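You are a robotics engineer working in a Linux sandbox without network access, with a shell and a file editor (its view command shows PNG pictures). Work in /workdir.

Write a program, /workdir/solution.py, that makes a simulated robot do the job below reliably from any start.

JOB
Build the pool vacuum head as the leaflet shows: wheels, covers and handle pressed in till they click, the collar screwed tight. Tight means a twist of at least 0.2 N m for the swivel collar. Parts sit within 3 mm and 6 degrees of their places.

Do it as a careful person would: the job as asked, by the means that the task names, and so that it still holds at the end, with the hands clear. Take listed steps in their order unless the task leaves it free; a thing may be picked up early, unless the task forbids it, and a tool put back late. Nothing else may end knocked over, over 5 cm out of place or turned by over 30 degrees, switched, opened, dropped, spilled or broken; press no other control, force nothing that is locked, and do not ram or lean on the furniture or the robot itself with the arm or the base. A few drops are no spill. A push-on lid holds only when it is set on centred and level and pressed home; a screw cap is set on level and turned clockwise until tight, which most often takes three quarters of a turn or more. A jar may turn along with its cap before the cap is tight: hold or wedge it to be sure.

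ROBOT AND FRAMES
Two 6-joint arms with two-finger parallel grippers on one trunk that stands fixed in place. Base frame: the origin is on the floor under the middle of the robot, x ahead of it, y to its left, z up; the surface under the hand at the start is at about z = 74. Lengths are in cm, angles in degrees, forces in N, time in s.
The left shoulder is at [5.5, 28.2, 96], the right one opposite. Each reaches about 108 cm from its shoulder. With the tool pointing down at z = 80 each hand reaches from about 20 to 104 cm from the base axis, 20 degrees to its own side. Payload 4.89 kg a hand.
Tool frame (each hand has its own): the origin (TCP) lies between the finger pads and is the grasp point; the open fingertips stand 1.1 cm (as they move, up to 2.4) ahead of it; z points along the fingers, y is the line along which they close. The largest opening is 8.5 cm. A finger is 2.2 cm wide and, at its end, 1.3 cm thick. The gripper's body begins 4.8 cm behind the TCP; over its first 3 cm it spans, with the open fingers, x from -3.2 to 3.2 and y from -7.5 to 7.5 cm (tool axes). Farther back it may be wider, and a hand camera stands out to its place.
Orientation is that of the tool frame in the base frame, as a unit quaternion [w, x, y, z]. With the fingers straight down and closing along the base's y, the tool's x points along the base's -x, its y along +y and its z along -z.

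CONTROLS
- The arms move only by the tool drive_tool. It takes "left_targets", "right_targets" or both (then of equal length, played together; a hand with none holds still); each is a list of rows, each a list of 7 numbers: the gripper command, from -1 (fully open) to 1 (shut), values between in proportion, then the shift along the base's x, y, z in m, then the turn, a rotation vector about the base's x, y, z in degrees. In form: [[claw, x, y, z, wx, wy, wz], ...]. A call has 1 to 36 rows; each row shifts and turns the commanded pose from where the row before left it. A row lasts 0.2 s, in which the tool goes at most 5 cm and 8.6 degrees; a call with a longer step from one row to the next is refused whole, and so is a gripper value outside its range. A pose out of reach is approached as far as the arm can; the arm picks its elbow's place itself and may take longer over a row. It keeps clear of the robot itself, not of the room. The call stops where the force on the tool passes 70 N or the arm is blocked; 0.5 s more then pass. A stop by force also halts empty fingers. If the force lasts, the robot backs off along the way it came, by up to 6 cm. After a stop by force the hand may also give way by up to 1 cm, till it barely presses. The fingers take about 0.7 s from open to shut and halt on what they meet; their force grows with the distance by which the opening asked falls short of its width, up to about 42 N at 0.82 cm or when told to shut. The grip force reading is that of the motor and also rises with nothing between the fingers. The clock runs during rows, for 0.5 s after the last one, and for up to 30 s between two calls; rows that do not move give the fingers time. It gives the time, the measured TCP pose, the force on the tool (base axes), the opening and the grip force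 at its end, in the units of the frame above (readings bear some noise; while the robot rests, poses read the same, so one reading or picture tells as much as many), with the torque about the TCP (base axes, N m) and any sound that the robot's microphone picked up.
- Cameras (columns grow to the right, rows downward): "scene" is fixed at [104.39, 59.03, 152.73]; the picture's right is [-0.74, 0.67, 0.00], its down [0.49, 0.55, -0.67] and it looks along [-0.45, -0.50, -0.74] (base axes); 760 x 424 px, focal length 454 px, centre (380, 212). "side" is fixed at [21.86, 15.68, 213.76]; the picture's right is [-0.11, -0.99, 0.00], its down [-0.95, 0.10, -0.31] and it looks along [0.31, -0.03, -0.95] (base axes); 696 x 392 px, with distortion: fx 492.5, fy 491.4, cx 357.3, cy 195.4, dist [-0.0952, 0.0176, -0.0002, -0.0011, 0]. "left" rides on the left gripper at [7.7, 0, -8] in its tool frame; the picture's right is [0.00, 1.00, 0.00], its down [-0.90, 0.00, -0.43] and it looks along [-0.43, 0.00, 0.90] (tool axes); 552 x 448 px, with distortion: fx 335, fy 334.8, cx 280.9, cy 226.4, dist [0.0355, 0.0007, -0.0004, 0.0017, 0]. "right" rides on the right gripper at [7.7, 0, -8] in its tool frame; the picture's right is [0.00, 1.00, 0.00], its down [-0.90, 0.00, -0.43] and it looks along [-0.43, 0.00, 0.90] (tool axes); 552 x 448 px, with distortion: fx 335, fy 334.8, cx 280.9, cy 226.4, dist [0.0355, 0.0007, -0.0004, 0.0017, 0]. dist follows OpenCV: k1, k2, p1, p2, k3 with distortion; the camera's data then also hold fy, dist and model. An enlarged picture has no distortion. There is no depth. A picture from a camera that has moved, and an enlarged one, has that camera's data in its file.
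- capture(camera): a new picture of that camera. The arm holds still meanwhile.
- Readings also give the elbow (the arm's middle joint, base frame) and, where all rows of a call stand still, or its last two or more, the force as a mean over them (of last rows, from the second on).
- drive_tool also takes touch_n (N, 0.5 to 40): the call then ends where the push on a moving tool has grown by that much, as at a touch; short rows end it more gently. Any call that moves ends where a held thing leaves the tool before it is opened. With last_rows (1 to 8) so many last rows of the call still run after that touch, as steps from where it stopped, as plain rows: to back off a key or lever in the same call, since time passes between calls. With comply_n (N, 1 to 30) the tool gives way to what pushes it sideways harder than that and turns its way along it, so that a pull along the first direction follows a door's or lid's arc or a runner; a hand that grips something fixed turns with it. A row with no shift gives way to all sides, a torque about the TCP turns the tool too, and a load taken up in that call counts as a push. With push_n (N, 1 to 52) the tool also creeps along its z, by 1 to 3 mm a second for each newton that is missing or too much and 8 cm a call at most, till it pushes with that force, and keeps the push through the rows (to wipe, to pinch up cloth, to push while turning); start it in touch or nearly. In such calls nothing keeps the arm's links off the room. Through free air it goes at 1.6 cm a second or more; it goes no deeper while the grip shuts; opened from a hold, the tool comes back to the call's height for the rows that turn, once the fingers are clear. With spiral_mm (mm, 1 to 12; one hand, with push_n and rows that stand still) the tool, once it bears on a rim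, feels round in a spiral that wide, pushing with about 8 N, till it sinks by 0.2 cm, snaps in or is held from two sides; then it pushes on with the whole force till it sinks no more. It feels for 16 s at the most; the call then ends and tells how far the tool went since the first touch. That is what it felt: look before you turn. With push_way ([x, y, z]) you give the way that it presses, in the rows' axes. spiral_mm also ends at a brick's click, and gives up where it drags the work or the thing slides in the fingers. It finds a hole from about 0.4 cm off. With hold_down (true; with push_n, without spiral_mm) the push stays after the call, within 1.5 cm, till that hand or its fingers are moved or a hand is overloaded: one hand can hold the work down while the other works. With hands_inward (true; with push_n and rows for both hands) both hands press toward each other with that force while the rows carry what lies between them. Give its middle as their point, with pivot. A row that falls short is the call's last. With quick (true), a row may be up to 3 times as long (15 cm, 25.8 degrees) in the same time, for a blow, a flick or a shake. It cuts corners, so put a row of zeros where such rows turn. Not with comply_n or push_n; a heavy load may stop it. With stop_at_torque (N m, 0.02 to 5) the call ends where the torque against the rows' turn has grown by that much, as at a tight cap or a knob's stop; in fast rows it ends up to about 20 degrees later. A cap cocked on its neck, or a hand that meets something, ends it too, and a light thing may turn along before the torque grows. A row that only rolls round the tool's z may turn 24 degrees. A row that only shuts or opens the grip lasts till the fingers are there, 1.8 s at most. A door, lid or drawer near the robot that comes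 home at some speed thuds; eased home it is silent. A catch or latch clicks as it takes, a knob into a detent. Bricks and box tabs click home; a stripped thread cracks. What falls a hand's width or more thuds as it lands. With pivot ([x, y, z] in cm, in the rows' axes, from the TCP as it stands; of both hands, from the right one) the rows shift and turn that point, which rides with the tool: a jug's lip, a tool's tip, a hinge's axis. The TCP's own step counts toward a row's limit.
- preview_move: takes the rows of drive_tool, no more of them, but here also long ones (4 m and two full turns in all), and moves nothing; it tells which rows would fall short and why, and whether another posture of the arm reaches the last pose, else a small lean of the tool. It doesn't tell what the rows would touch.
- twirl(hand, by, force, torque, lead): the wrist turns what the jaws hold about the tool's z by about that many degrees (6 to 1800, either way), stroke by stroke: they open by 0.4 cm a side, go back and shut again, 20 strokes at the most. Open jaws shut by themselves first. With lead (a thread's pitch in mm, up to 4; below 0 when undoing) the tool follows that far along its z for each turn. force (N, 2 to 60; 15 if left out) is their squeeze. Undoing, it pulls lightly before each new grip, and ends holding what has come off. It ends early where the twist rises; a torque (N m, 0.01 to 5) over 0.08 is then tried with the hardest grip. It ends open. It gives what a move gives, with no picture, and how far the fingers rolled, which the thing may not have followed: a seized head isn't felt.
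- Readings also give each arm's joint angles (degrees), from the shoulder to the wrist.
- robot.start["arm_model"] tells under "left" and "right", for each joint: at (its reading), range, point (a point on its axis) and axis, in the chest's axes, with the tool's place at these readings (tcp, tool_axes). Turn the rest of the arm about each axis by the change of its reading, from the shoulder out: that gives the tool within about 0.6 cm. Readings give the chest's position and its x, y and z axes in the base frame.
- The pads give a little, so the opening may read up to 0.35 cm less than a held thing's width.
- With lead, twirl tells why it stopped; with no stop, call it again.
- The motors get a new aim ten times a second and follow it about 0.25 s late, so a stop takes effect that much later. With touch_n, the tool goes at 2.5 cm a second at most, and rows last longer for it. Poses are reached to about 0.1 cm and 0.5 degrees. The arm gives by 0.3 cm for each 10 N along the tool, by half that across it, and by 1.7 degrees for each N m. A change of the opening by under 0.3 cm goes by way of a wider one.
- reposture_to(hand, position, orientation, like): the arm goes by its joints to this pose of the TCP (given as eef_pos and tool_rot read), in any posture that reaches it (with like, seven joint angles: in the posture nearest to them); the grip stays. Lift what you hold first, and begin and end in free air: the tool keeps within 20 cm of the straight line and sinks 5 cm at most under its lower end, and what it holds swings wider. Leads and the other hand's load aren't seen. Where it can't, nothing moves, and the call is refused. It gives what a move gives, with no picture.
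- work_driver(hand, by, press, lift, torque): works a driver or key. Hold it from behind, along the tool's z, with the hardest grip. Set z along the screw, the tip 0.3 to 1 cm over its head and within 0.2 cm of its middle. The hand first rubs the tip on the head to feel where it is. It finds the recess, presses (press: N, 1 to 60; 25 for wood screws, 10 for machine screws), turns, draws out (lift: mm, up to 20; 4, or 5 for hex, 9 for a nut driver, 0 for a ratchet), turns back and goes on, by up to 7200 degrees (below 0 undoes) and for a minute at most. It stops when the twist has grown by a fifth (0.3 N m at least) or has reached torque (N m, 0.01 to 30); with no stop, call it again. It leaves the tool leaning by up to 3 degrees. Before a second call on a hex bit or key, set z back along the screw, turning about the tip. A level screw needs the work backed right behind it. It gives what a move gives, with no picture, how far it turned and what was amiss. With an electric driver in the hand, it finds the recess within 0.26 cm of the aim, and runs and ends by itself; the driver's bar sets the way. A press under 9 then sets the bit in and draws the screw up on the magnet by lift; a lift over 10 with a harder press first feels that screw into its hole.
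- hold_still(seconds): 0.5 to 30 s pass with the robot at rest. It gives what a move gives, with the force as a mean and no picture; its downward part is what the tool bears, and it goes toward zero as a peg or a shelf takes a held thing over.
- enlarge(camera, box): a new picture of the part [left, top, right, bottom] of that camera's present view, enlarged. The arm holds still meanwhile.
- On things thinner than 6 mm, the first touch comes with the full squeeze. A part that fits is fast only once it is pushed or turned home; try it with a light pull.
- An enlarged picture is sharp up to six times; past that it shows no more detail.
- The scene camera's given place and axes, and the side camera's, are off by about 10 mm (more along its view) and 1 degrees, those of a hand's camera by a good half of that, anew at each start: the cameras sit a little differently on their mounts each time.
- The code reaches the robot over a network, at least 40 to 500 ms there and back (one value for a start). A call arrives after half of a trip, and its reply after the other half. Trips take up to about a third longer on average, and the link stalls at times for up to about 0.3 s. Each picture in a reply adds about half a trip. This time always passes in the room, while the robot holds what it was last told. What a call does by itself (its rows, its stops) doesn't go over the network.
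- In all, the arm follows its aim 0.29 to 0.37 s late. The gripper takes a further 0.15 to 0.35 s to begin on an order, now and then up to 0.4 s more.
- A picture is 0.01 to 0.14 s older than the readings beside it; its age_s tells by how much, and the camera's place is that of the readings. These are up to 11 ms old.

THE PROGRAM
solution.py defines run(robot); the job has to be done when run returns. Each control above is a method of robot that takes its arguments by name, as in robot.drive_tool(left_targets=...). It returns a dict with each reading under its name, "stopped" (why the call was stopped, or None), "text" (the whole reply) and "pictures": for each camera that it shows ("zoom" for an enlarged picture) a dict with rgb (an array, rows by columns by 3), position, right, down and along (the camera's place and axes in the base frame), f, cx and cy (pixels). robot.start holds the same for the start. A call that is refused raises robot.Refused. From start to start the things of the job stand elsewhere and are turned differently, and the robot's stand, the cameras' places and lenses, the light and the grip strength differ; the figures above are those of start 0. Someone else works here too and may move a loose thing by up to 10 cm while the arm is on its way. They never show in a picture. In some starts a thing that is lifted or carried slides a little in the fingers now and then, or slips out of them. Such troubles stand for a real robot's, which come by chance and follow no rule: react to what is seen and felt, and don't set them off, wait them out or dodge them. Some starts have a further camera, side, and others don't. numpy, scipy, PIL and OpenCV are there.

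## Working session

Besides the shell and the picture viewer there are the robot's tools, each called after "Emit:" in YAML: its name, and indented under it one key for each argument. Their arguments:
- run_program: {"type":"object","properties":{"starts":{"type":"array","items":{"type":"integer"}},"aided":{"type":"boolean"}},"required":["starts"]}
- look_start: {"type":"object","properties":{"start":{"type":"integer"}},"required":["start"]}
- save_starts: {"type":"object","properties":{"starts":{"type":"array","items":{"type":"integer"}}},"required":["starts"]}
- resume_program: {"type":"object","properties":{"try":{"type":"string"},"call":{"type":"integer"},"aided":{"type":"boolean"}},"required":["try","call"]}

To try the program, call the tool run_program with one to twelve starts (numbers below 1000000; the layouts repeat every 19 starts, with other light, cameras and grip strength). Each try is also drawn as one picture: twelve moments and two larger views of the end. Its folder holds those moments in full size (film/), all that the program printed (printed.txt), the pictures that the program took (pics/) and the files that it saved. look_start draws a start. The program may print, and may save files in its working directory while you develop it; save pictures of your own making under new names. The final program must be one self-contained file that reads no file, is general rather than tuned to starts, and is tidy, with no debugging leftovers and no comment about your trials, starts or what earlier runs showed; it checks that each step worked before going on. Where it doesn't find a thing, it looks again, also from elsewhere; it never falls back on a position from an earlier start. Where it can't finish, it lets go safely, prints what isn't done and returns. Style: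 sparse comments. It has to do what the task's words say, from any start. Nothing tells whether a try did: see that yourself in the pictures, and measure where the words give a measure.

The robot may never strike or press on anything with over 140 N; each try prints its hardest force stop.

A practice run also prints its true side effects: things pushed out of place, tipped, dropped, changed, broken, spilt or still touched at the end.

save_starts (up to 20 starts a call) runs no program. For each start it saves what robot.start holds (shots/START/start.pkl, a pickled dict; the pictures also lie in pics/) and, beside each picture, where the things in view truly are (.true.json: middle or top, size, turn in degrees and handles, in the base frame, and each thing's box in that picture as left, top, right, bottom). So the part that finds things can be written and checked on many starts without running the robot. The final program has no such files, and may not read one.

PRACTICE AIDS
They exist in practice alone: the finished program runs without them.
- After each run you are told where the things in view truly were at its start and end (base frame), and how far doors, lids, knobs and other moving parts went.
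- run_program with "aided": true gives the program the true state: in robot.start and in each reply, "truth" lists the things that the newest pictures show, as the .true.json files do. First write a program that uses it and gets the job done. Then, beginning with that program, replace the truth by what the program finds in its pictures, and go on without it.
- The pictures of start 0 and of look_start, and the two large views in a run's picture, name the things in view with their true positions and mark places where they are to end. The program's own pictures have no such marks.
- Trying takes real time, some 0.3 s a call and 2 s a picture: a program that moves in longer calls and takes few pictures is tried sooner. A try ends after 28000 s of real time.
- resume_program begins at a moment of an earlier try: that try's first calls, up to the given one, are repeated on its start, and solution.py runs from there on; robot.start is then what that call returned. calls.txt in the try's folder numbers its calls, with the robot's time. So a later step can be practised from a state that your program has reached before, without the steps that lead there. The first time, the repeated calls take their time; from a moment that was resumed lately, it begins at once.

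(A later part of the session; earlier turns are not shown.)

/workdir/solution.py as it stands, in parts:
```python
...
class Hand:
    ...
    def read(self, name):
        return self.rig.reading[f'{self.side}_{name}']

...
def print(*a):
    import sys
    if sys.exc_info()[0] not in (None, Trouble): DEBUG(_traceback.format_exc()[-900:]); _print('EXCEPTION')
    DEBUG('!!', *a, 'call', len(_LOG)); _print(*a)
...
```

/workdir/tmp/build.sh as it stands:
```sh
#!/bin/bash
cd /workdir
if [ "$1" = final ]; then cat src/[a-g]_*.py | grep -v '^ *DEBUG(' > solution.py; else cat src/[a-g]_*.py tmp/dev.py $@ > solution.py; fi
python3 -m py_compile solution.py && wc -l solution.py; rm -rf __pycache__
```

```bash
cd /workdir && cat tmp/stats.py | head -40; ls runs/030_start2036; for s in 2035 2036 2037 2039 2043; do echo == $s; grep -n -B4 -A7 "did not close" runs/030_start$s/debug.txt | cut -c1-170; done
```

```text
import sys,glob,re,numpy as np,collections
S=collections.defaultdict(list)
def nums(s): return [float(x) for x in re.findall(r'-?inf|-?\d+\.?\d*',s)]
for pat in sys.argv[1:]:
  for f in sorted(glob.glob(f'/workdir/runs/{pat}*/debug.txt')):
    run=f.split('/')[-2]; kind='-'
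    for l in open(f):
        w=l.split()
        if not w: continue
        if w[0] in('wheel','weight','cover','swivel','collar','handle','tighten','relay') and not l.startswith(' '): kind=w[0]
        if not l.startswith('  '): continue
        n=nums(l)
        if w[0]=='plate': S['plate',kind].append((n[0],run))
        if w[0]=='refine': S['refine',kind].append((max(n[:2]),run)); S['refine shift',kind].append((np.hypot(*n[2:4]),run))
        if w[0]=='held': S['held',kind].append((max(n[:4]),run))
        if w[0]=='lowered': S['lowered',kind].append((n[0],run))
        if w[0]=='press': S['press',kind].append((n[0],run))
        if w[0]=='seated': S['seated',w[1]].append((n[0],run)); S['seated gain',w[1]].append((n[1]-n[0],run)); S['seated off',w[1]].append((n[2],run))
        if w[0]=='collar': S['collar z',''].append((n[-1],run))
        if w[0]=='twirl': S['twirl',''].append((n[0],run))
        if w[0]=='early': S['early',kind].append((n[2],run))
for k in sorted(S):
    v=sorted(S[k]); a=[x for x,_ in v]
    print(*k,len(v),'min %.2f (%s) p10 %.2f med %.2f p90 %.2f max %.2f (%s)'%(a[0],v[0][1],a[len(a)//10],np.median(a),a[-1-len(a)//10],a[-1],v[-1][1]))
calls.txt
debug.txt
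film
film.png
log.pkl
pics
printed.txt
solution.py
state.pkl
== 2035
31-  plate 0.66 [0.   0.01 0.01] 0.06
32-wheel left [80.   37.11 76.04] cost 9.4 lean 0.0 t 119.3 call 61
33-  refine [0.61 0.61] [0.02 0.02] 1.09
34-  gap 0.0 [-0.01 -0.    0.08]
35:!! fitting the wheel: the fingers did not close on it call 67
36-seed [81.98 31.96] 3 [(0.6, 'wheel'), (0.6, 'wheel'), (0.24, 'wheel'), (0.23, 'wheel')]
37-wheel left [95.6  12.49 76.04] cost 14.66 lean 24.0 t 148.7 call 75
38-  refine [0.62 0.62] [ 0.01 -0.01] 0.14
39-  gap 3.92 [ 0.01 -0.02  0.05]
40-  plate 0.7 [-0.13  0.06  0.01] 0.49
41-  held [0.78 0.75 0.7  0.69] [ 0.13 -0.08  0.   -0.   -0.   -0.16] [ 0.13 -0.08  0.   -0.   -0.   -0.18]
42-  lowered -0.01 [ 0.02 -0.04 -0.01] [0.1, 0.8, -0.5] snap
== 2036
17-seed [ 94.45 -39.77] 4 [(0.6, 'weight'), (0.6, 'weight')]
18-wheel right [67.14 18.45 76.01] cost 6.18 lean 0.0 t 58.0 call 37
19-  refine [0.62 0.62] [-0.09 -0.17] 0.37
20-  gap 0.0 [ 0.15  0.15 -0.12]
21:!! fitting the wheel: the fingers did not close on it call 42
22-seed [62.39 19.04] 3 [(0.47, 'wheel'), (0.46, 'wheel'), (0.26, 'wheel'), (0.23, 'wheel')]
23-wheel left [62.47 19.1  76.01] cost 4.77 lean 0.0 t 93.7 call 51
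24-  refine [0.52 0.52] [0.06 0.06] -0.6
25-  gap 3.98 [0.02 0.03 0.12]
26-!! fitting the wheel: the left hand did not get through: stopped in row 8 (left hand): the held thing left the tool; the commanded pose is now the measured one call 57
27-seed [62.67 30.6 ] 2 [(0.42, 'wheel'), (0.38, 'wheel'), (0.36, 'wheel'), (0.35, 'wheel')]
28-wheel left [94.93 21.1  76.01] cost 12.28 lean 12.0 t 120.2 call 65
== 2037
38-  plate 0.72 [-0.05  0.03  0.02] -0.07
39-wheel left [94.38  9.25 76.  ] cost 12.43 lean 12.0 t 135.5 call 74
40-  refine [0.59 0.59] [-0.01 -0.04] -0.3
41-  gap 0.0 [ 0.05 -0.1  -0.02]
42:!! fitting the wheel: the fingers did not close on it call 79
43-seed [93.36 18.17] 3 [(0.5, 'wheel'), (0.49, 'wheel'), (0.26, 'wheel'), (0.25, 'wheel')]
44-wheel left [93.59 18.08 76.  ] cost 10.34 lean 12.0 t 156.3 call 87
45-  refine [0.57 0.57] [0.02 0.06] -0.91
46-  gap 3.9 [-0.04  0.07  0.04]
47-  plate 0.61 [0.1  0.09 0.02] 0.25
48-  held [0.74 0.71 0.71 0.71] [-0.11 -0.04 -0.    0.   -0.   -0.46] [-0.01 -0.05 -0.1   0.    0.57 -0.02]
49-  lowered -0.02 [-0.06  0.01 -0.02] [0.0, -0.2, 0.0] snap
== 2039
62-  seated weight [0.68 0.69] [0.06 0.25] [0.03 3.39]
63-weight right [ 63.38 -41.48  74.97] cost 8.73 lean 0.0 t 255.7 call 124
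64-  refine [0.59 0.59] [ 0.09 -0.03] -0.64
65-  gap 0.0 [ 0.01  0.13 -0.03]
66:!! fitting the weight: the fingers did not close on it call 129
67-seed [ 64.02 -46.86] 3 [(0.69, 'weight'), (0.69, 'weight'), (0.1, 'weight'), (0.08, 'weight')]
68-weight right [ 64.29 -47.18  74.97] cost 10.17 lean 0.0 t 279.6 call 137
69-  refine [0.66 0.66] [-0.02 -0.11] 0.28
70-  gap 4.0 [-0.1  -0.03  0.13]
71-  plate 0.81 [-0.02 -0.08 -0.02] 0.13
72-  held [0.78 0.76 0.71 0.69] [-0.11  0.09  0.    0.    0.    0.13] [-0.11  0.1   0.    0.    0.    0.12]
73-  lowered 0.0 [0.11 0.04 0.  ] [0.9, 0.3, 0.6] 
== 2043
31-  plate 0.65 [0.01 0.02 0.  ] 0.03
32-wheel left [75.36 48.5  76.12] cost 4.45 lean 0.0 t 114.6 call 62
33-  refine [0.58 0.59] [ 0.15 -0.01] -1.28
34-  gap 0.01 [-0.01  0.07  0.1 ]
35:!! fitting the wheel: the fingers did not close on it call 67
36-seed [83.47 51.14] 2 [(0.55, 'wheel'), (0.55, 'wheel'), (0.29, 'wheel'), (0.25, 'wheel')]
37-wheel left [83.45 51.19 76.12] cost 4.67 lean 0.0 t 139.4 call 75
38-  refine [0.6 0.6] [0.02 0.01] 0.49
39-  gap 3.89 [-0.07 -0.11 -0.  ]
40-  plate 0.72 [0.12 0.06 0.01] -0.06
41-  held [0.73 0.71 0.66 0.66] [ 0.03  0.02 -0.    0.   -0.   -0.21] [ 0.03  0.02 -0.    0.01 -0.   -0.24]
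42-  lowered 0.02 [ 0.01 -0.02  0.02] [0.2, -0.7, -0.1] snap
```

View /workdir/runs/030_start2036/film.png

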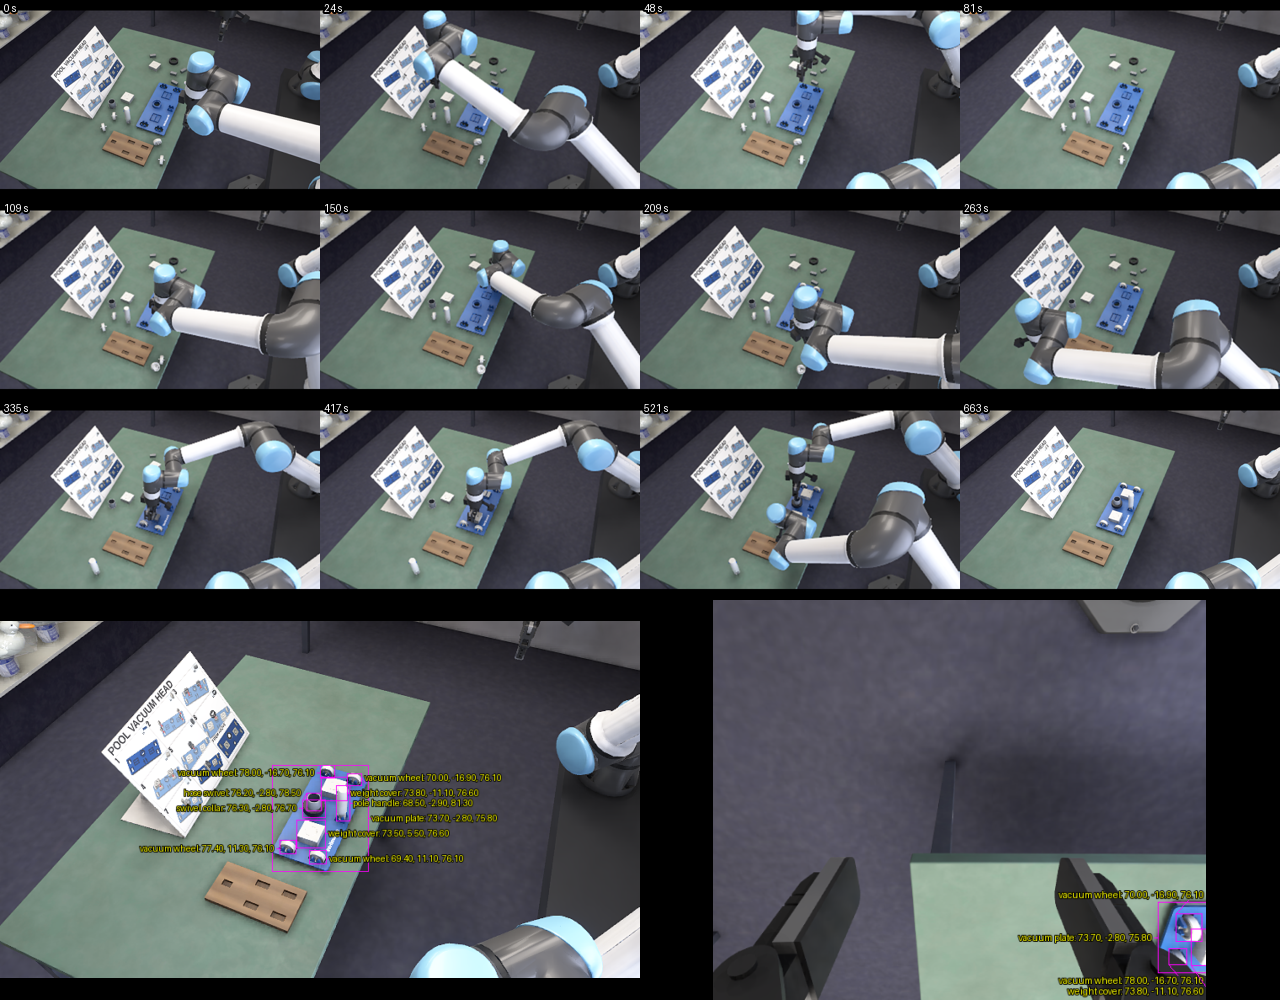

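```bash
cd /workdir && rm -rf tmp/src_030 && cp -r src tmp/src_030 && tmp/build.sh final && awk 'length>120{print FILENAME": "FNR}' solution.py; grep -n "DEBUG\|_LOG\|open(\|pickle\|truth\|import " solution.py; python3 -m pyflakes solution.py 2>&1 | head; cat > tmp/lint.py <<'EOF'
import ast,re,collections
src=open('/workdir/solution.py').read(); tree=ast.parse(src)
words=collections.Counter(re.findall(r'[A-Za-z_]\w*',src))
for n in ast.walk(tree):
    if isinstance(n,(ast.FunctionDef,ast.ClassDef)) and words[n.name]<2: print('unused def',n.name)
    if isinstance(n,ast.FunctionDef):
        st={x.id for x in ast.walk(n) if isinstance(x,ast.Name) and isinstance(x.ctx,ast.Store)}|{a.arg for a in n.args.args}
        ld={x.id for x in ast.walk(n) if isinstance(x,ast.Name) and isinstance(x.ctx,ast.Load)}
        for v in st-ld-{'_','self'}: print('unused var',n.name,v)
for n in tree.body:
    if isinstance(n,ast.Assign):
        for x in ast.walk(n):
            if isinstance(x,ast.Name) and isinstance(x.ctx,ast.Store) and words[x.id]<2: print('unused global',x.id)
attrs=collections.defaultdict(set)
for x in ast.walk(tree):
    if isinstance(x,ast.Attribute): attrs[x.attr].add(type(x.ctx).__name__)
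print('write-only attrs',[a for a,c in attrs.items() if c=={'Store'}])
EOF
python3 tmp/lint.py; grep -n "#" solution.py
```

```text
1796 solution.py
5:import copy
6:import functools
7:import itertools
8:from collections import Counter, namedtuple
10:import cv2
11:import numpy as np
12:from scipy.spatial import cKDTree
13:from scipy.spatial.transform import Rotation
python3.13: No module named pyflakes
unused var sweep score
unused def run
write-only attrs []
18:# ---------------------------------------------------------------- geometry
219:# ---------------------------------------------------------------- the kit
362:# ---------------------------------------------------------------- vision
608:# ---------------------------------------------------------------- arms
678:                self.call('hold_still', seconds=0.5)  # a call may be broken off midway
695:        self.barred = [(self.base[0] + 12, -self.base[1], 33)]  # circles the wrist keeps out of; first the other arm
815:# ---------------------------------------------------------------- what lies on the table
1043:# ---------------------------------------------------------------- planning
1268:# ---------------------------------------------------------------- the job
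1294:    # ---- moving
1338:    # ---- looking
1511:    # ---- handling
1680:    # ---- deciding
```

```bash
cd /workdir && cp solution.py tmp/final_v2.py && tmp/build.sh && df -h /workdir | tail -1 && du -sh runs
```

```text
1856 solution.py
/dev/vda        252G  4.9G   77G   6% /
3.4G	runs
```

Emit:
run_program:
  starts: [2046,2047,2048,2049,2050,2051,2052,2053,2054,2055,2056,2057]

```text
start 2046: the program ran to its end; ended at 548 s after 229 calls; force stops 0; side effects: none; picture: runs/031_start2046/film.png
truly, at the start (base frame, cm): vacuum plate middle [59.2, -7.6, 75.8], turned -91.0 degrees; steel weight middle [62.6, -52.5, 74.9], turned -168.0 degrees; steel weight middle [68.1, -32.9, 74.9], turned -115.0 degrees; steel weight middle [75.5, -27.8, 74.9], turned 113.0 degrees; steel weight middle [75.0, -35.1, 74.9], turned 159.0 degrees; hose swivel middle [80.4, -8.7, 76.0], turned -110.0 degrees; vacuum wheel middle [54.9, 17.4, 76.0], turned -122.0 degrees; vacuum wheel middle [65.1, 32.1, 76.0], turned -178.0 degrees; vacuum wheel middle [73.7, 0.5, 76.0], turned -174.0 degrees; vacuum wheel middle [71.6, 32.7, 76.0], turned -94.0 degrees; weight cover middle [85.1, -29.7, 75.1], turned -131.0 degrees; weight cover middle [82.9, -39.8, 75.1], turned -14.0 degrees; swivel collar middle [87.0, -19.1, 74.9], turned -7.0 degrees; pole handle middle [55.6, 31.5, 79.9], turned 122.0 degrees; parts holder middle [68.8, 21.0, 74.6], turned -90.0 degrees
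truly, at the end (base frame, cm): vacuum plate middle [58.9, -7.6, 75.8], turned -93.0 degrees; steel weight middle [59.7, -16.0, 76.3], turned -92.0 degrees; steel weight middle [57.5, -15.8, 76.3], turned -93.0 degrees; steel weight middle [58.2, 0.7, 76.3], turned 88.0 degrees; steel weight middle [60.4, 0.7, 76.3], turned 87.0 degrees; hose swivel middle [61.5, -7.8, 78.5], turned -113.0 degrees; vacuum wheel middle [62.2, -21.8, 76.1], turned -93.0 degrees; vacuum wheel middle [63.6, 6.2, 76.1], turned 87.0 degrees; vacuum wheel middle [54.2, -21.4, 76.1], turned -93.0 degrees; vacuum wheel middle [55.6, 6.6, 76.1], turned -93.0 degrees; weight cover middle [59.3, 0.7, 76.6], turned -93.0 degrees; weight cover middle [58.5, -15.9, 76.6], turned -3.0 degrees; swivel collar middle [61.5, -7.7, 76.7], turned 172.0 degrees; pole handle middle [53.7, -7.3, 81.3], turned 88.0 degrees
fitting the weight: the right hand did not get through: stopped in row 8 (right hand): the held thing left the tool; the commanded pose is now the measured one
The vacuum head is built.
calls 230 cpu 41 wall 1169 t 547.8

start 2047: the program ran to its end; ended at 516 s after 213 calls; force stops 0; side effects: none; picture: runs/031_start2047/film.png
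truly, at the start (base frame, cm): vacuum plate middle [72.7, -12.9, 75.8], turned -93.0 degrees; steel weight middle [67.1, -35.4, 74.9], turned 127.0 degrees; steel weight middle [87.5, -49.6, 74.9], turned -109.0 degrees; steel weight middle [85.5, -40.4, 74.9], turned -15.0 degrees; steel weight middle [60.8, -13.7, 74.9], turned -92.0 degrees; hose swivel middle [63.1, 10.1, 76.0], turned -164.0 degrees; vacuum wheel middle [93.1, 16.7, 76.0], turned -159.0 degrees; vacuum wheel middle [85.6, 2.1, 76.0], turned 0.0 degrees; vacuum wheel middle [91.1, -16.4, 76.0], turned 58.0 degrees; vacuum wheel middle [90.9, 27.7, 76.0], turned -109.0 degrees; weight cover middle [79.5, -53.6, 75.1], turned 152.0 degrees; weight cover middle [66.7, -47.3, 75.1], turned 37.0 degrees; swivel collar middle [89.3, -28.7, 74.9], turned 92.0 degrees; pole handle middle [92.0, 5.9, 79.9], turned -13.0 degrees; parts holder middle [78.8, 16.0, 74.6], turned -90.0 degrees
truly, at the end (base frame, cm): vacuum plate middle [72.2, -12.8, 75.8], turned -96.0 degrees; steel weight middle [70.2, -21.0, 76.3], turned 84.0 degrees; steel weight middle [74.1, -4.7, 76.3], turned -96.0 degrees; steel weight middle [72.5, -21.1, 76.3], turned -96.0 degrees; steel weight middle [72.0, -4.4, 76.3], turned -96.0 degrees; hose swivel middle [74.9, -13.1, 78.5], turned -170.0 degrees; vacuum wheel middle [77.6, 0.7, 76.1], turned -96.0 degrees; vacuum wheel middle [74.8, -27.2, 76.1], turned 84.0 degrees; vacuum wheel middle [66.8, -26.4, 76.1], turned 84.0 degrees; vacuum wheel middle [69.7, 1.5, 76.1], turned -96.0 degrees; weight cover middle [73.1, -4.6, 76.6], turned 174.0 degrees; weight cover middle [71.4, -21.1, 76.6], turned -6.0 degrees; swivel collar middle [74.8, -13.1, 76.7], turned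 -91.0 degrees; pole handle middle [67.0, -12.3, 81.3], turned -96.0 degrees
The vacuum head is built.
calls 214 cpu 43 wall 1084 t 516.1

start 2048: the program ran to its end; ended at 654 s after 268 calls; force stops 0; side effects: none; picture: runs/031_start2048/film.png
truly, at the start (base frame, cm): vacuum plate middle [58.0, -2.0, 75.8], turned -90.0 degrees; steel weight middle [53.0, -33.9, 74.9], turned -157.0 degrees; steel weight middle [52.2, -26.0, 74.9], turned 57.0 degrees; steel weight middle [86.3, -14.1, 74.9], turned 97.0 degrees; steel weight middle [71.0, -10.0, 74.9], turned 132.0 degrees; hose swivel middle [84.5, 23.3, 76.0], turned -170.0 degrees; vacuum wheel middle [82.1, 13.5, 76.0], turned -175.0 degrees; vacuum wheel middle [71.5, 37.4, 76.0], turned 1.0 degrees; vacuum wheel middle [74.0, -2.2, 76.0], turned 136.0 degrees; vacuum wheel middle [46.5, 9.7, 76.0], turned -32.0 degrees; weight cover middle [66.7, -26.5, 75.1], turned -174.0 degrees; weight cover middle [80.4, -23.6, 75.1], turned -42.0 degrees; swivel collar middle [71.8, 14.7, 74.9], turned -32.0 degrees; pole handle middle [51.9, 35.1, 79.9], turned -96.0 degrees; parts holder middle [63.8, 26.0, 74.6], turned -90.0 degrees
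truly, at the end (base frame, cm): vacuum plate middle [58.1, -2.1, 75.8], turned -91.0 degrees; steel weight middle [56.9, -10.4, 76.3], turned -90.0 degrees; steel weight middle [59.2, -10.3, 76.3], turned 89.0 degrees; steel weight middle [59.2, 6.3, 76.3], turned 89.0 degrees; steel weight middle [57.1, 6.2, 76.3], turned 88.0 degrees; hose swivel middle [60.6, -2.1, 78.5], turned -171.0 degrees; vacuum wheel middle [62.2, 11.9, 76.1], turned 89.0 degrees; vacuum wheel middle [54.2, 12.0, 76.1], turned 89.0 degrees; vacuum wheel middle [53.9, -16.0, 76.1], turned 89.0 degrees; vacuum wheel middle [61.9, -16.1, 76.1], turned -90.0 degrees; weight cover middle [58.2, 6.2, 76.6], turned 179.0 degrees; weight cover middle [58.0, -10.4, 76.6], turned 0.0 degrees; swivel collar middle [60.7, -2.1, 76.7], turned 146.0 degrees; pole handle middle [52.9, -2.0, 81.3], turned -90.0 degrees
fitting the wheel: the fingers did not close on it
fitting the wheel: it is not where it was
fitting the cover: the right hand did not get through: stopped in row 14 (right hand): the held thing left the tool; the commanded pose is now the measured one
The vacuum head is built.
calls 269 cpu 52 wall 1269 t 654.0

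start 2049: the program ran to its end; ended at 615 s after 249 calls; force stops 0; side effects: none; picture: runs/031_start2049/film.png
truly, at the start (base frame, cm): vacuum plate middle [74.2, 10.4, 75.8], turned -89.0 degrees; steel weight middle [61.8, 2.6, 74.9], turned -17.0 degrees; steel weight middle [61.7, -3.5, 74.9], turned -136.0 degrees; steel weight middle [64.0, -25.6, 74.9], turned 139.0 degrees; steel weight middle [76.6, -18.7, 74.9], turned -154.0 degrees; hose swivel middle [93.4, 24.6, 76.0], turned -30.0 degrees; vacuum wheel middle [93.9, 34.2, 76.0], turned -85.0 degrees; vacuum wheel middle [94.6, 44.4, 76.0], turned 35.0 degrees; vacuum wheel middle [88.0, 15.0, 76.0], turned 1.0 degrees; vacuum wheel middle [82.4, 49.5, 76.0], turned 104.0 degrees; weight cover middle [79.2, -28.7, 75.1], turned 138.0 degrees; weight cover middle [84.4, -17.0, 75.1], turned 123.0 degrees; swivel collar middle [91.4, -7.7, 74.9], turned 116.0 degrees; pole handle middle [87.0, 22.0, 79.9], turned -23.0 degrees; parts holder middle [78.8, 36.0, 74.6], turned -90.0 degrees
truly, at the end (base frame, cm): vacuum plate middle [74.2, 10.4, 75.8], turned -89.0 degrees; steel weight middle [75.1, 18.7, 76.3], turned 91.0 degrees; steel weight middle [72.9, 18.7, 76.3], turned -89.0 degrees; steel weight middle [75.5, 2.1, 76.3], turned 92.0 degrees; steel weight middle [73.2, 2.0, 76.3], turned -89.0 degrees; hose swivel middle [76.8, 10.4, 78.5], turned -29.0 degrees; vacuum wheel middle [78.5, -3.5, 76.1], turned -89.0 degrees; vacuum wheel middle [70.5, -3.7, 76.1], turned 91.0 degrees; vacuum wheel middle [78.0, 24.5, 76.1], turned -89.0 degrees; vacuum wheel middle [70.0, 24.3, 76.1], turned 91.0 degrees; weight cover middle [74.1, 18.7, 76.6],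 turned 91.0 degrees; weight cover middle [74.4, 2.1, 76.6], turned 90.0 degrees; swivel collar middle [76.8, 10.5, 76.7], turned -58.0 degrees; pole handle middle [69.0, 10.3, 81.3], turned -88.0 degrees
fitting the collar: the fingers did not close on it
The vacuum head is built.
calls 250 cpu 55 wall 1249 t 614.8

start 2050: the program ran to its end; ended at 584 s after 254 calls; force stops 0; side effects: none; picture: runs/031_start2050/film.png
truly, at the start (base frame, cm): vacuum plate middle [50.6, -3.4, 75.8], turned -88.0 degrees; steel weight middle [46.0, -23.1, 74.9], turned -171.0 degrees; steel weight middle [47.9, -43.1, 74.9], turned 42.0 degrees; steel weight middle [73.0, -35.2, 74.9], turned -92.0 degrees; steel weight middle [64.9, -24.8, 74.9], turned 15.0 degrees; hose swivel middle [76.0, -9.0, 76.0], turned 154.0 degrees; vacuum wheel middle [47.1, 30.0, 76.0], turned -103.0 degrees; vacuum wheel middle [78.9, 14.1, 76.0], turned -64.0 degrees; vacuum wheel middle [64.4, -3.1, 76.0], turned -103.0 degrees; vacuum wheel middle [77.8, 8.0, 76.0], turned -174.0 degrees; weight cover middle [45.7, -32.7, 75.1], turned 180.0 degrees; weight cover middle [76.5, -21.7, 75.1], turned -81.0 degrees; swivel collar middle [64.6, -17.2, 74.9], turned 113.0 degrees; pole handle middle [72.8, -0.5, 79.9], turned -58.0 degrees; parts holder middle [58.8, 21.0, 74.6], turned -90.0 degrees
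truly, at the end (base frame, cm): vacuum plate middle [50.4, -3.4, 75.8], turned -89.0 degrees; steel weight middle [49.5, -11.8, 76.3], turned 92.0 degrees; steel weight middle [51.3, 5.0, 76.3], turned 92.0 degrees; steel weight middle [51.7, -11.7, 76.3], turned -89.0 degrees; steel weight middle [49.0, 4.9, 76.3], turned 91.0 degrees; hose swivel middle [52.9, -3.4, 78.5], turned 156.0 degrees; vacuum wheel middle [46.7, -17.5, 76.1], turned -89.0 degrees; vacuum wheel middle [54.7, -17.3, 76.1], turned -89.0 degrees; vacuum wheel middle [54.0, 10.7, 76.1], turned -88.0 degrees; vacuum wheel middle [46.0, 10.5, 76.1], turned -89.0 degrees; weight cover middle [50.6, -11.7, 76.6], turned -179.0 degrees; weight cover middle [50.2, 4.9, 76.6], turned -89.0 degrees; swivel collar middle [53.0, -3.4, 76.7], turned -66.0 degrees; pole handle middle [45.2, -3.6, 81.3], turned -88.0 degrees
fitting the wheel: it is not where it was
fitting the weight: the right hand did not get through: stopped in row 9 (right hand): the held thing left the tool; the commanded pose is now the measured one
The vacuum head is built.
calls 255 cpu 49 wall 1210 t 584.0

start 2051: the program ran to its end; ended at 732 s after 290 calls; force stops 0; side effects: none; picture: runs/031_start2051/film.png
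truly, at the start (base frame, cm): vacuum plate middle [76.3, -4.3, 75.8], turned 93.0 degrees; steel weight middle [70.4, -27.6, 74.9], turned 14.0 degrees; steel weight middle [84.4, -26.2, 74.9], turned 38.0 degrees; steel weight middle [76.9, -30.0, 74.9], turned 160.0 degrees; steel weight middle [72.8, -37.1, 74.9], turned 87.0 degrees; hose swivel middle [98.9, 14.9, 76.0], turned 45.0 degrees; vacuum wheel middle [72.9, 14.3, 76.0], turned 168.0 degrees; vacuum wheel middle [106.7, 28.3, 76.0], turned -177.0 degrees; vacuum wheel middle [85.9, 40.6, 76.0], turned -23.0 degrees; vacuum wheel middle [75.5, 34.8, 76.0], turned 109.0 degrees; weight cover middle [91.5, -9.9, 75.1], turned -116.0 degrees; weight cover middle [92.8, -26.3, 75.1], turned 131.0 degrees; swivel collar middle [95.3, -0.4, 74.9], turned -3.0 degrees; pole handle middle [90.3, 16.5, 79.9], turned -18.0 degrees; parts holder middle [83.8, 26.0, 74.6], turned -90.0 degrees
truly, at the end (base frame, cm): vacuum plate middle [76.6, -4.4, 75.8], turned 91.0 degrees; steel weight middle [77.9, -12.7, 76.3], turned 91.0 degrees; steel weight middle [75.3, 3.9, 76.3], turned 91.0 degrees; steel weight middle [75.7, -12.8, 76.3], turned 91.0 degrees; steel weight middle [77.6, 3.9, 76.3], turned 91.0 degrees; hose swivel middle [74.0, -4.4, 78.5], turned 46.0 degrees; vacuum wheel middle [80.9, -18.3, 76.1], turned 92.0 degrees; vacuum wheel middle [80.2, 9.7, 76.1], turned 91.0 degrees; vacuum wheel middle [72.9, -18.5, 76.1], turned -88.0 degrees; vacuum wheel middle [72.2, 9.5, 76.1], turned 92.0 degrees; weight cover middle [76.8, -12.7, 76.6], turned -88.0 degrees; weight cover middle [76.4, 3.9, 76.6], turned -179.0 degrees; swivel collar middle [74.0, -4.5, 76.7], turned -179.0 degrees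; pole handle middle [81.8, -4.3, 81.3], turned -88.0 degrees
fitting the wheel: the left hand did not get through: stopped in row 17 (left hand): the held thing left the tool; the commanded pose is now the measured one
fitting the cover: the fingers met something on the way down
The vacuum head is built.
calls 291 cpu 78 wall 1434 t 731.9

start 2052: the program ran to its end; ended at 573 s after 226 calls; force stops 0; side effects: none; picture: runs/031_start2052/film.png
truly, at the start (base frame, cm): vacuum plate middle [55.0, 7.2, 75.8], turned -91.0 degrees; steel weight middle [79.5, -6.1, 74.9], turned 128.0 degrees; steel weight middle [71.0, -17.8, 74.9], turned -96.0 degrees; steel weight middle [81.4, -18.5, 74.9], turned 179.0 degrees; steel weight middle [65.9, -15.1, 74.9], turned 20.0 degrees; hose swivel middle [69.8, 22.4, 76.0], turned -139.0 degrees; vacuum wheel middle [77.8, 17.6, 76.0], turned 165.0 degrees; vacuum wheel middle [49.7, 45.7, 76.0], turned 126.0 degrees; vacuum wheel middle [73.0, 2.4, 76.0], turned -178.0 degrees; vacuum wheel middle [86.5, 15.1, 76.0], turned -36.0 degrees; weight cover middle [61.3, -25.3, 75.1], turned 172.0 degrees; weight cover middle [69.5, -38.5, 75.1], turned -24.0 degrees; swivel collar middle [72.4, 9.7, 74.9], turned -71.0 degrees; pole handle middle [48.9, 29.2, 79.9], turned 121.0 degrees; parts holder middle [63.8, 36.0, 74.6], turned -90.0 degrees
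truly, at the end (base frame, cm): vacuum plate middle [55.2, 7.1, 75.8], turned -92.0 degrees; steel weight middle [56.1, -1.2, 76.3], turned -92.0 degrees; steel weight middle [54.3, 15.5, 76.3], turned -90.0 degrees; steel weight middle [53.9, -1.1, 76.3], turned -92.0 degrees; steel weight middle [56.5, 15.4, 76.3], turned 88.0 degrees; hose swivel middle [57.8, 7.1, 78.5], turned -142.0 degrees; vacuum wheel middle [50.8, -6.8, 76.1], turned 89.0 degrees; vacuum wheel middle [51.6, 21.2, 76.1], turned -92.0 degrees; vacuum wheel middle [59.6, 21.0, 76.1], turned -92.0 degrees; vacuum wheel middle [58.8, -7.0, 76.1], turned -92.0 degrees; weight cover middle [55.0, -1.2, 76.6], turned 178.0 degrees; weight cover middle [55.4, 15.4, 76.6], turned -2.0 degrees; swivel collar middle [57.8, 7.0, 76.7], turned 110.0 degrees; pole handle middle [50.0, 7.3, 81.3], turned 89.0 degrees; parts holder middle [63.8, 36.0, 74.6], turned -90.0 degrees
fitting the weight: the fingers did not close on it
The vacuum head is built.
calls 227 cpu 43 wall 1120 t 573.2

start 2053: the program ran to its end; ended at 541 s after 226 calls; force stops 0; side effects: none; picture: runs/031_start2053/film.png
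truly, at the start (base frame, cm): vacuum plate middle [59.7, 7.8, 75.8], turned -90.0 degrees; steel weight middle [76.6, 0.4, 74.9], turned -7.0 degrees; steel weight middle [77.7, -14.1, 74.9], turned -174.0 degrees; steel weight middle [53.7, -13.5, 74.9], turned 39.0 degrees; steel weight middle [70.7, -13.7, 74.9], turned -101.0 degrees; hose swivel middle [73.7, 13.1, 76.0], turned 176.0 degrees; vacuum wheel middle [81.2, 16.1, 76.0], turned 158.0 degrees; vacuum wheel middle [48.7, 39.8, 76.0], turned 53.0 degrees; vacuum wheel middle [61.9, 52.5, 76.0], turned -171.0 degrees; vacuum wheel middle [85.0, 25.1, 76.0], turned -40.0 degrees; weight cover middle [83.2, 7.4, 75.1], turned 81.0 degrees; weight cover middle [72.8, -6.3, 75.1], turned 18.0 degrees; swivel collar middle [69.5, -27.0, 74.9], turned -170.0 degrees; pole handle middle [74.4, 22.1, 79.9], turned 109.0 degrees; parts holder middle [63.8, 36.0, 74.6], turned -90.0 degrees
truly, at the end (base frame, cm): vacuum plate middle [59.9, 7.7, 75.8], turned -91.0 degrees; steel weight middle [58.9, 16.0, 76.3], turned 90.0 degrees; steel weight middle [58.7, -0.6, 76.3], turned -91.0 degrees; steel weight middle [61.2, 16.1, 76.3], turned 90.0 degrees; steel weight middle [60.9, -0.7, 76.3], turned -90.0 degrees; hose swivel middle [62.5, 7.7, 78.5], turned 175.0 degrees; vacuum wheel middle [64.1, 21.7, 76.1], turned 89.0 degrees; vacuum wheel middle [63.8, -6.3, 76.1], turned 90.0 degrees; vacuum wheel middle [56.1, 21.7, 76.1], turned -91.0 degrees; vacuum wheel middle [55.8, -6.3, 76.1], turned -91.0 degrees; weight cover middle [59.9, -0.6, 76.6], turned 89.0 degrees; weight cover middle [60.0, 16.0, 76.6], turned -1.0 degrees; swivel collar middle [62.5, 7.7, 76.7], turned 14.0 degrees; pole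 handle middle [54.7, 7.7, 81.3], turned 90.0 degrees; parts holder middle [63.8, 36.0, 74.6], turned -90.0 degrees
The vacuum head is built.
calls 227 cpu 47 wall 1181 t 540.5

start 2054: the program ran to its end; ended at 685 s after 254 calls; force stops 0; side effects: none; picture: runs/031_start2054/film.png
truly, at the start (base frame, cm): vacuum plate middle [73.9, -3.1, 75.8], turned -92.0 degrees; steel weight middle [70.7, -42.5, 74.9], turned 121.0 degrees; steel weight middle [62.3, -25.4, 74.9], turned 28.0 degrees; steel weight middle [87.2, -46.9, 74.9], turned -138.0 degrees; steel weight middle [70.2, -23.5, 74.9], turned -178.0 degrees; hose swivel middle [93.7, 0.4, 76.0], turned 13.0 degrees; vacuum wheel middle [79.9, 37.1, 76.0], turned -107.0 degrees; vacuum wheel middle [60.1, 21.9, 76.0], turned -51.0 degrees; vacuum wheel middle [87.3, -6.5, 76.0], turned 93.0 degrees; vacuum wheel middle [95.5, 12.5, 76.0], turned 16.0 degrees; weight cover middle [80.1, -31.2, 75.1], turned -139.0 degrees; weight cover middle [68.6, -34.9, 75.1], turned 4.0 degrees; swivel collar middle [90.5, -33.7, 74.9], turned 108.0 degrees; pole handle middle [72.2, 32.6, 79.9], turned -124.0 degrees; parts holder middle [78.8, 21.0, 74.6], turned -90.0 degrees
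truly, at the end (base frame, cm): vacuum plate middle [73.2, -2.9, 75.8], turned -93.0 degrees; steel weight middle [71.7, -11.2, 76.3], turned 87.0 degrees; steel weight middle [74.8, 5.3, 76.3], turned -93.0 degrees; steel weight middle [72.5, 5.4, 76.3], turned 87.0 degrees; steel weight middle [73.9, -11.3, 76.3], turned -93.0 degrees; hose swivel middle [75.9, -3.1, 78.5], turned 11.0 degrees; vacuum wheel middle [70.0, 11.2, 76.1], turned -93.0 degrees; vacuum wheel middle [68.5, -16.7, 76.1], turned -93.0 degrees; vacuum wheel middle [76.5, -17.1, 76.1], turned 87.0 degrees; vacuum wheel middle [77.9, 10.8, 76.1], turned 87.0 degrees; weight cover middle [72.8, -11.2, 76.6], turned 177.0 degrees; weight cover middle [73.7, 5.3, 76.6], turned -3.0 degrees; swivel collar middle [75.8, -3.1, 76.7], turned -73.0 degrees; pole handle middle [68.0, -2.7, 81.3], turned -93.0 degrees
fitting the weight: this grasp does not reach the seat
fitting the weight: the right hand did not get through: stopped in row 11 (right hand): the held thing left the tool; the commanded pose is now the measured one
The vacuum head is built.
calls 255 cpu 48 wall 1308 t 685.2

start 2055: the program ran to its end; ended at 671 s after 292 calls; force stops 0; side effects: none; picture: runs/031_start2055/film.png
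truly, at the start (base frame, cm): vacuum plate middle [73.7, -2.8, 75.8], turned -88.0 degrees; steel weight middle [76.8, -29.6, 74.9], turned 0.0 degrees; steel weight middle [95.0, -39.9, 74.9], turned -144.0 degrees; steel weight middle [73.5, -22.6, 74.9], turned 166.0 degrees; steel weight middle [72.1, -34.5, 74.9], turned -121.0 degrees; hose swivel middle [98.5, 6.3, 76.0], turned -98.0 degrees; vacuum wheel middle [67.0, 18.3, 76.0], turned 128.0 degrees; vacuum wheel middle [61.6, 26.1, 76.0], turned 15.0 degrees; vacuum wheel middle [94.9, 21.1, 76.0], turned 42.0 degrees; vacuum wheel middle [93.4, 13.0, 76.0], turned -153.0 degrees; weight cover middle [93.2, -1.2, 75.1], turned 86.0 degrees; weight cover middle [89.8, -31.1, 75.1], turned -100.0 degrees; swivel collar middle [80.8, -40.3, 74.9], turned 51.0 degrees; pole handle middle [85.6, 12.4, 79.9], turned -55.0 degrees; parts holder middle [78.8, 26.0, 74.6], turned -90.0 degrees
truly, at the end (base frame, cm): vacuum plate middle [73.2, -2.8, 75.8], turned -88.0 degrees; steel weight middle [74.1, 5.5, 76.3], turned -88.0 degrees; steel weight middle [74.6, -11.2, 76.3], turned -88.0 degrees; steel weight middle [71.8, 5.3, 76.3], turned 92.0 degrees; steel weight middle [72.4, -11.2, 76.3], turned -88.0 degrees; hose swivel middle [75.8, -2.7, 78.5], turned -79.0 degrees; vacuum wheel middle [77.6, -16.7, 76.1], turned 91.0 degrees; vacuum wheel middle [69.6, -17.0, 76.1], turned 91.0 degrees; vacuum wheel middle [76.8, 11.3, 76.1], turned 92.0 degrees; vacuum wheel middle [68.8, 11.0, 76.1], turned -88.0 degrees; weight cover middle [73.4, -11.1, 76.6], turned 92.0 degrees; weight cover middle [72.9, 5.5, 76.6], turned -89.0 degrees; swivel collar middle [75.8, -2.8, 76.7], turned -127.0 degrees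; pole handle middle [68.0, -3.0, 81.3], turned -89.0 degrees
fitting the wheel: the fingers did not close on it
fitting the wheel: it is not where it was
The vacuum head is built.
calls 293 cpu 59 wall 1297 t 671.4

start 2056: the program ran to its end; ended at 739 s after 252 calls; force stops 0; side effects: none; picture: runs/031_start2056/film.png
truly, at the start (base frame, cm): vacuum plate middle [75.6, 8.1, 75.8], turned -89.0 degrees; steel weight middle [63.6, 4.5, 74.9], turned -133.0 degrees; steel weight middle [71.0, -13.4, 74.9], turned -22.0 degrees; steel weight middle [93.9, -33.7, 74.9], turned -166.0 degrees; steel weight middle [90.1, 2.0, 74.9], turned 126.0 degrees; hose swivel middle [62.4, 37.9, 76.0], turned 5.0 degrees; vacuum wheel middle [73.2, 51.0, 76.0], turned 114.0 degrees; vacuum wheel middle [94.4, 9.2, 76.0], turned -73.0 degrees; vacuum wheel middle [93.8, 33.5, 76.0], turned 133.0 degrees; vacuum wheel middle [91.6, 23.7, 76.0], turned -43.0 degrees; weight cover middle [90.4, -12.9, 75.1], turned -28.0 degrees; weight cover middle [82.3, -29.9, 75.1], turned 16.0 degrees; swivel collar middle [98.0, -23.0, 74.9], turned 55.0 degrees; pole handle middle [85.8, 44.6, 79.9], turned -105.0 degrees; parts holder middle [78.8, 36.0, 74.6], turned -90.0 degrees
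truly, at the end (base frame, cm): vacuum plate middle [75.2, 8.1, 75.8], turned -91.0 degrees; steel weight middle [76.5, 16.4, 76.3], turned -91.0 degrees; steel weight middle [74.2, 16.4, 76.3], turned 89.0 degrees; steel weight middle [74.0, -0.3, 76.3], turned -92.0 degrees; steel weight middle [76.2, -0.3, 76.3], turned 89.0 degrees; hose swivel middle [77.8, 8.1, 78.5], turned 4.0 degrees; vacuum wheel middle [78.9, -6.0, 76.1], turned 89.0 degrees; vacuum wheel middle [71.4, 22.2, 76.1], turned -91.0 degrees; vacuum wheel middle [70.9, -5.8, 76.1], turned 90.0 degrees; vacuum wheel middle [79.4, 22.0, 76.1], turned 89.0 degrees; weight cover middle [75.3, 16.4, 76.6], turned -1.0 degrees; weight cover middle [75.0, -0.2, 76.6], turned -1.0 degrees; swivel collar middle [77.8, 8.0, 76.7], turned -125.0 degrees; pole handle middle [70.0, 8.2, 81.3], turned -91.0 degrees
fitting the wheel: the left hand did not get through: stopped in row 9 (left hand): the held thing left the tool; the commanded pose is now the measured one
The vacuum head is built.
calls 253 cpu 53 wall 1327 t 738.5

start 2057: the program ran to its end; ended at 704 s after 304 calls; force stops 0; side effects: none; picture: runs/031_start2057/film.png
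truly, at the start (base frame, cm): vacuum plate middle [66.3, -21.8, 75.8], turned -90.0 degrees; steel weight middle [60.3, -58.0, 74.9], turned 24.0 degrees; steel weight middle [85.7, -27.1, 74.9], turned -164.0 degrees; steel weight middle [55.7, -24.7, 74.9], turned -110.0 degrees; steel weight middle [61.5, -45.0, 74.9], turned 131.0 degrees; hose swivel middle [97.0, -23.6, 76.0], turned 69.0 degrees; vacuum wheel middle [74.3, 20.9, 76.0], turned 15.0 degrees; vacuum wheel middle [79.0, -3.9, 76.0], turned 12.0 degrees; vacuum wheel middle [58.9, 2.6, 76.0], turned -20.0 degrees; vacuum wheel middle [90.2, -4.6, 76.0], turned -53.0 degrees; weight cover middle [90.7, -36.2, 75.1], turned 170.0 degrees; weight cover middle [83.4, -57.9, 75.1], turned -2.0 degrees; swivel collar middle [82.2, -19.1, 74.9], turned -136.0 degrees; pole handle middle [81.3, -33.5, 79.9], turned -129.0 degrees; parts holder middle [73.8, 6.0, 74.6], turned -90.0 degrees
truly, at the end (base frame, cm): vacuum plate middle [65.7, -21.7, 75.8], turned -93.0 degrees; steel weight middle [65.0, -13.3, 76.3], turned 87.0 degrees; steel weight middle [66.4, -30.0, 76.3], turned 87.0 degrees; steel weight middle [64.1, -30.0, 76.3], turned -92.0 degrees; steel weight middle [67.2, -13.4, 76.3], turned 87.0 degrees; hose swivel middle [68.3, -21.8, 78.5], turned 67.0 degrees; vacuum wheel middle [62.4, -7.5, 76.1], turned 87.0 degrees; vacuum wheel middle [61.0, -35.5, 76.1], turned 87.0 degrees; vacuum wheel middle [69.0, -35.9, 76.1], turned -93.0 degrees; vacuum wheel middle [70.4, -7.9, 76.1], turned -92.0 degrees; weight cover middle [65.3, -30.0, 76.6], turned 177.0 degrees; weight cover middle [66.1, -13.4, 76.6], turned -3.0 degrees; swivel collar middle [68.3, -21.8, 76.7], turned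 42.0 degrees; pole handle middle [60.5, -21.5, 81.3], turned -91.0 degrees
fitting the weight: it would not go in
fitting the weight: it would not go in
The vacuum head is built.
calls 305 cpu 51 wall 1391 t 704.4
```

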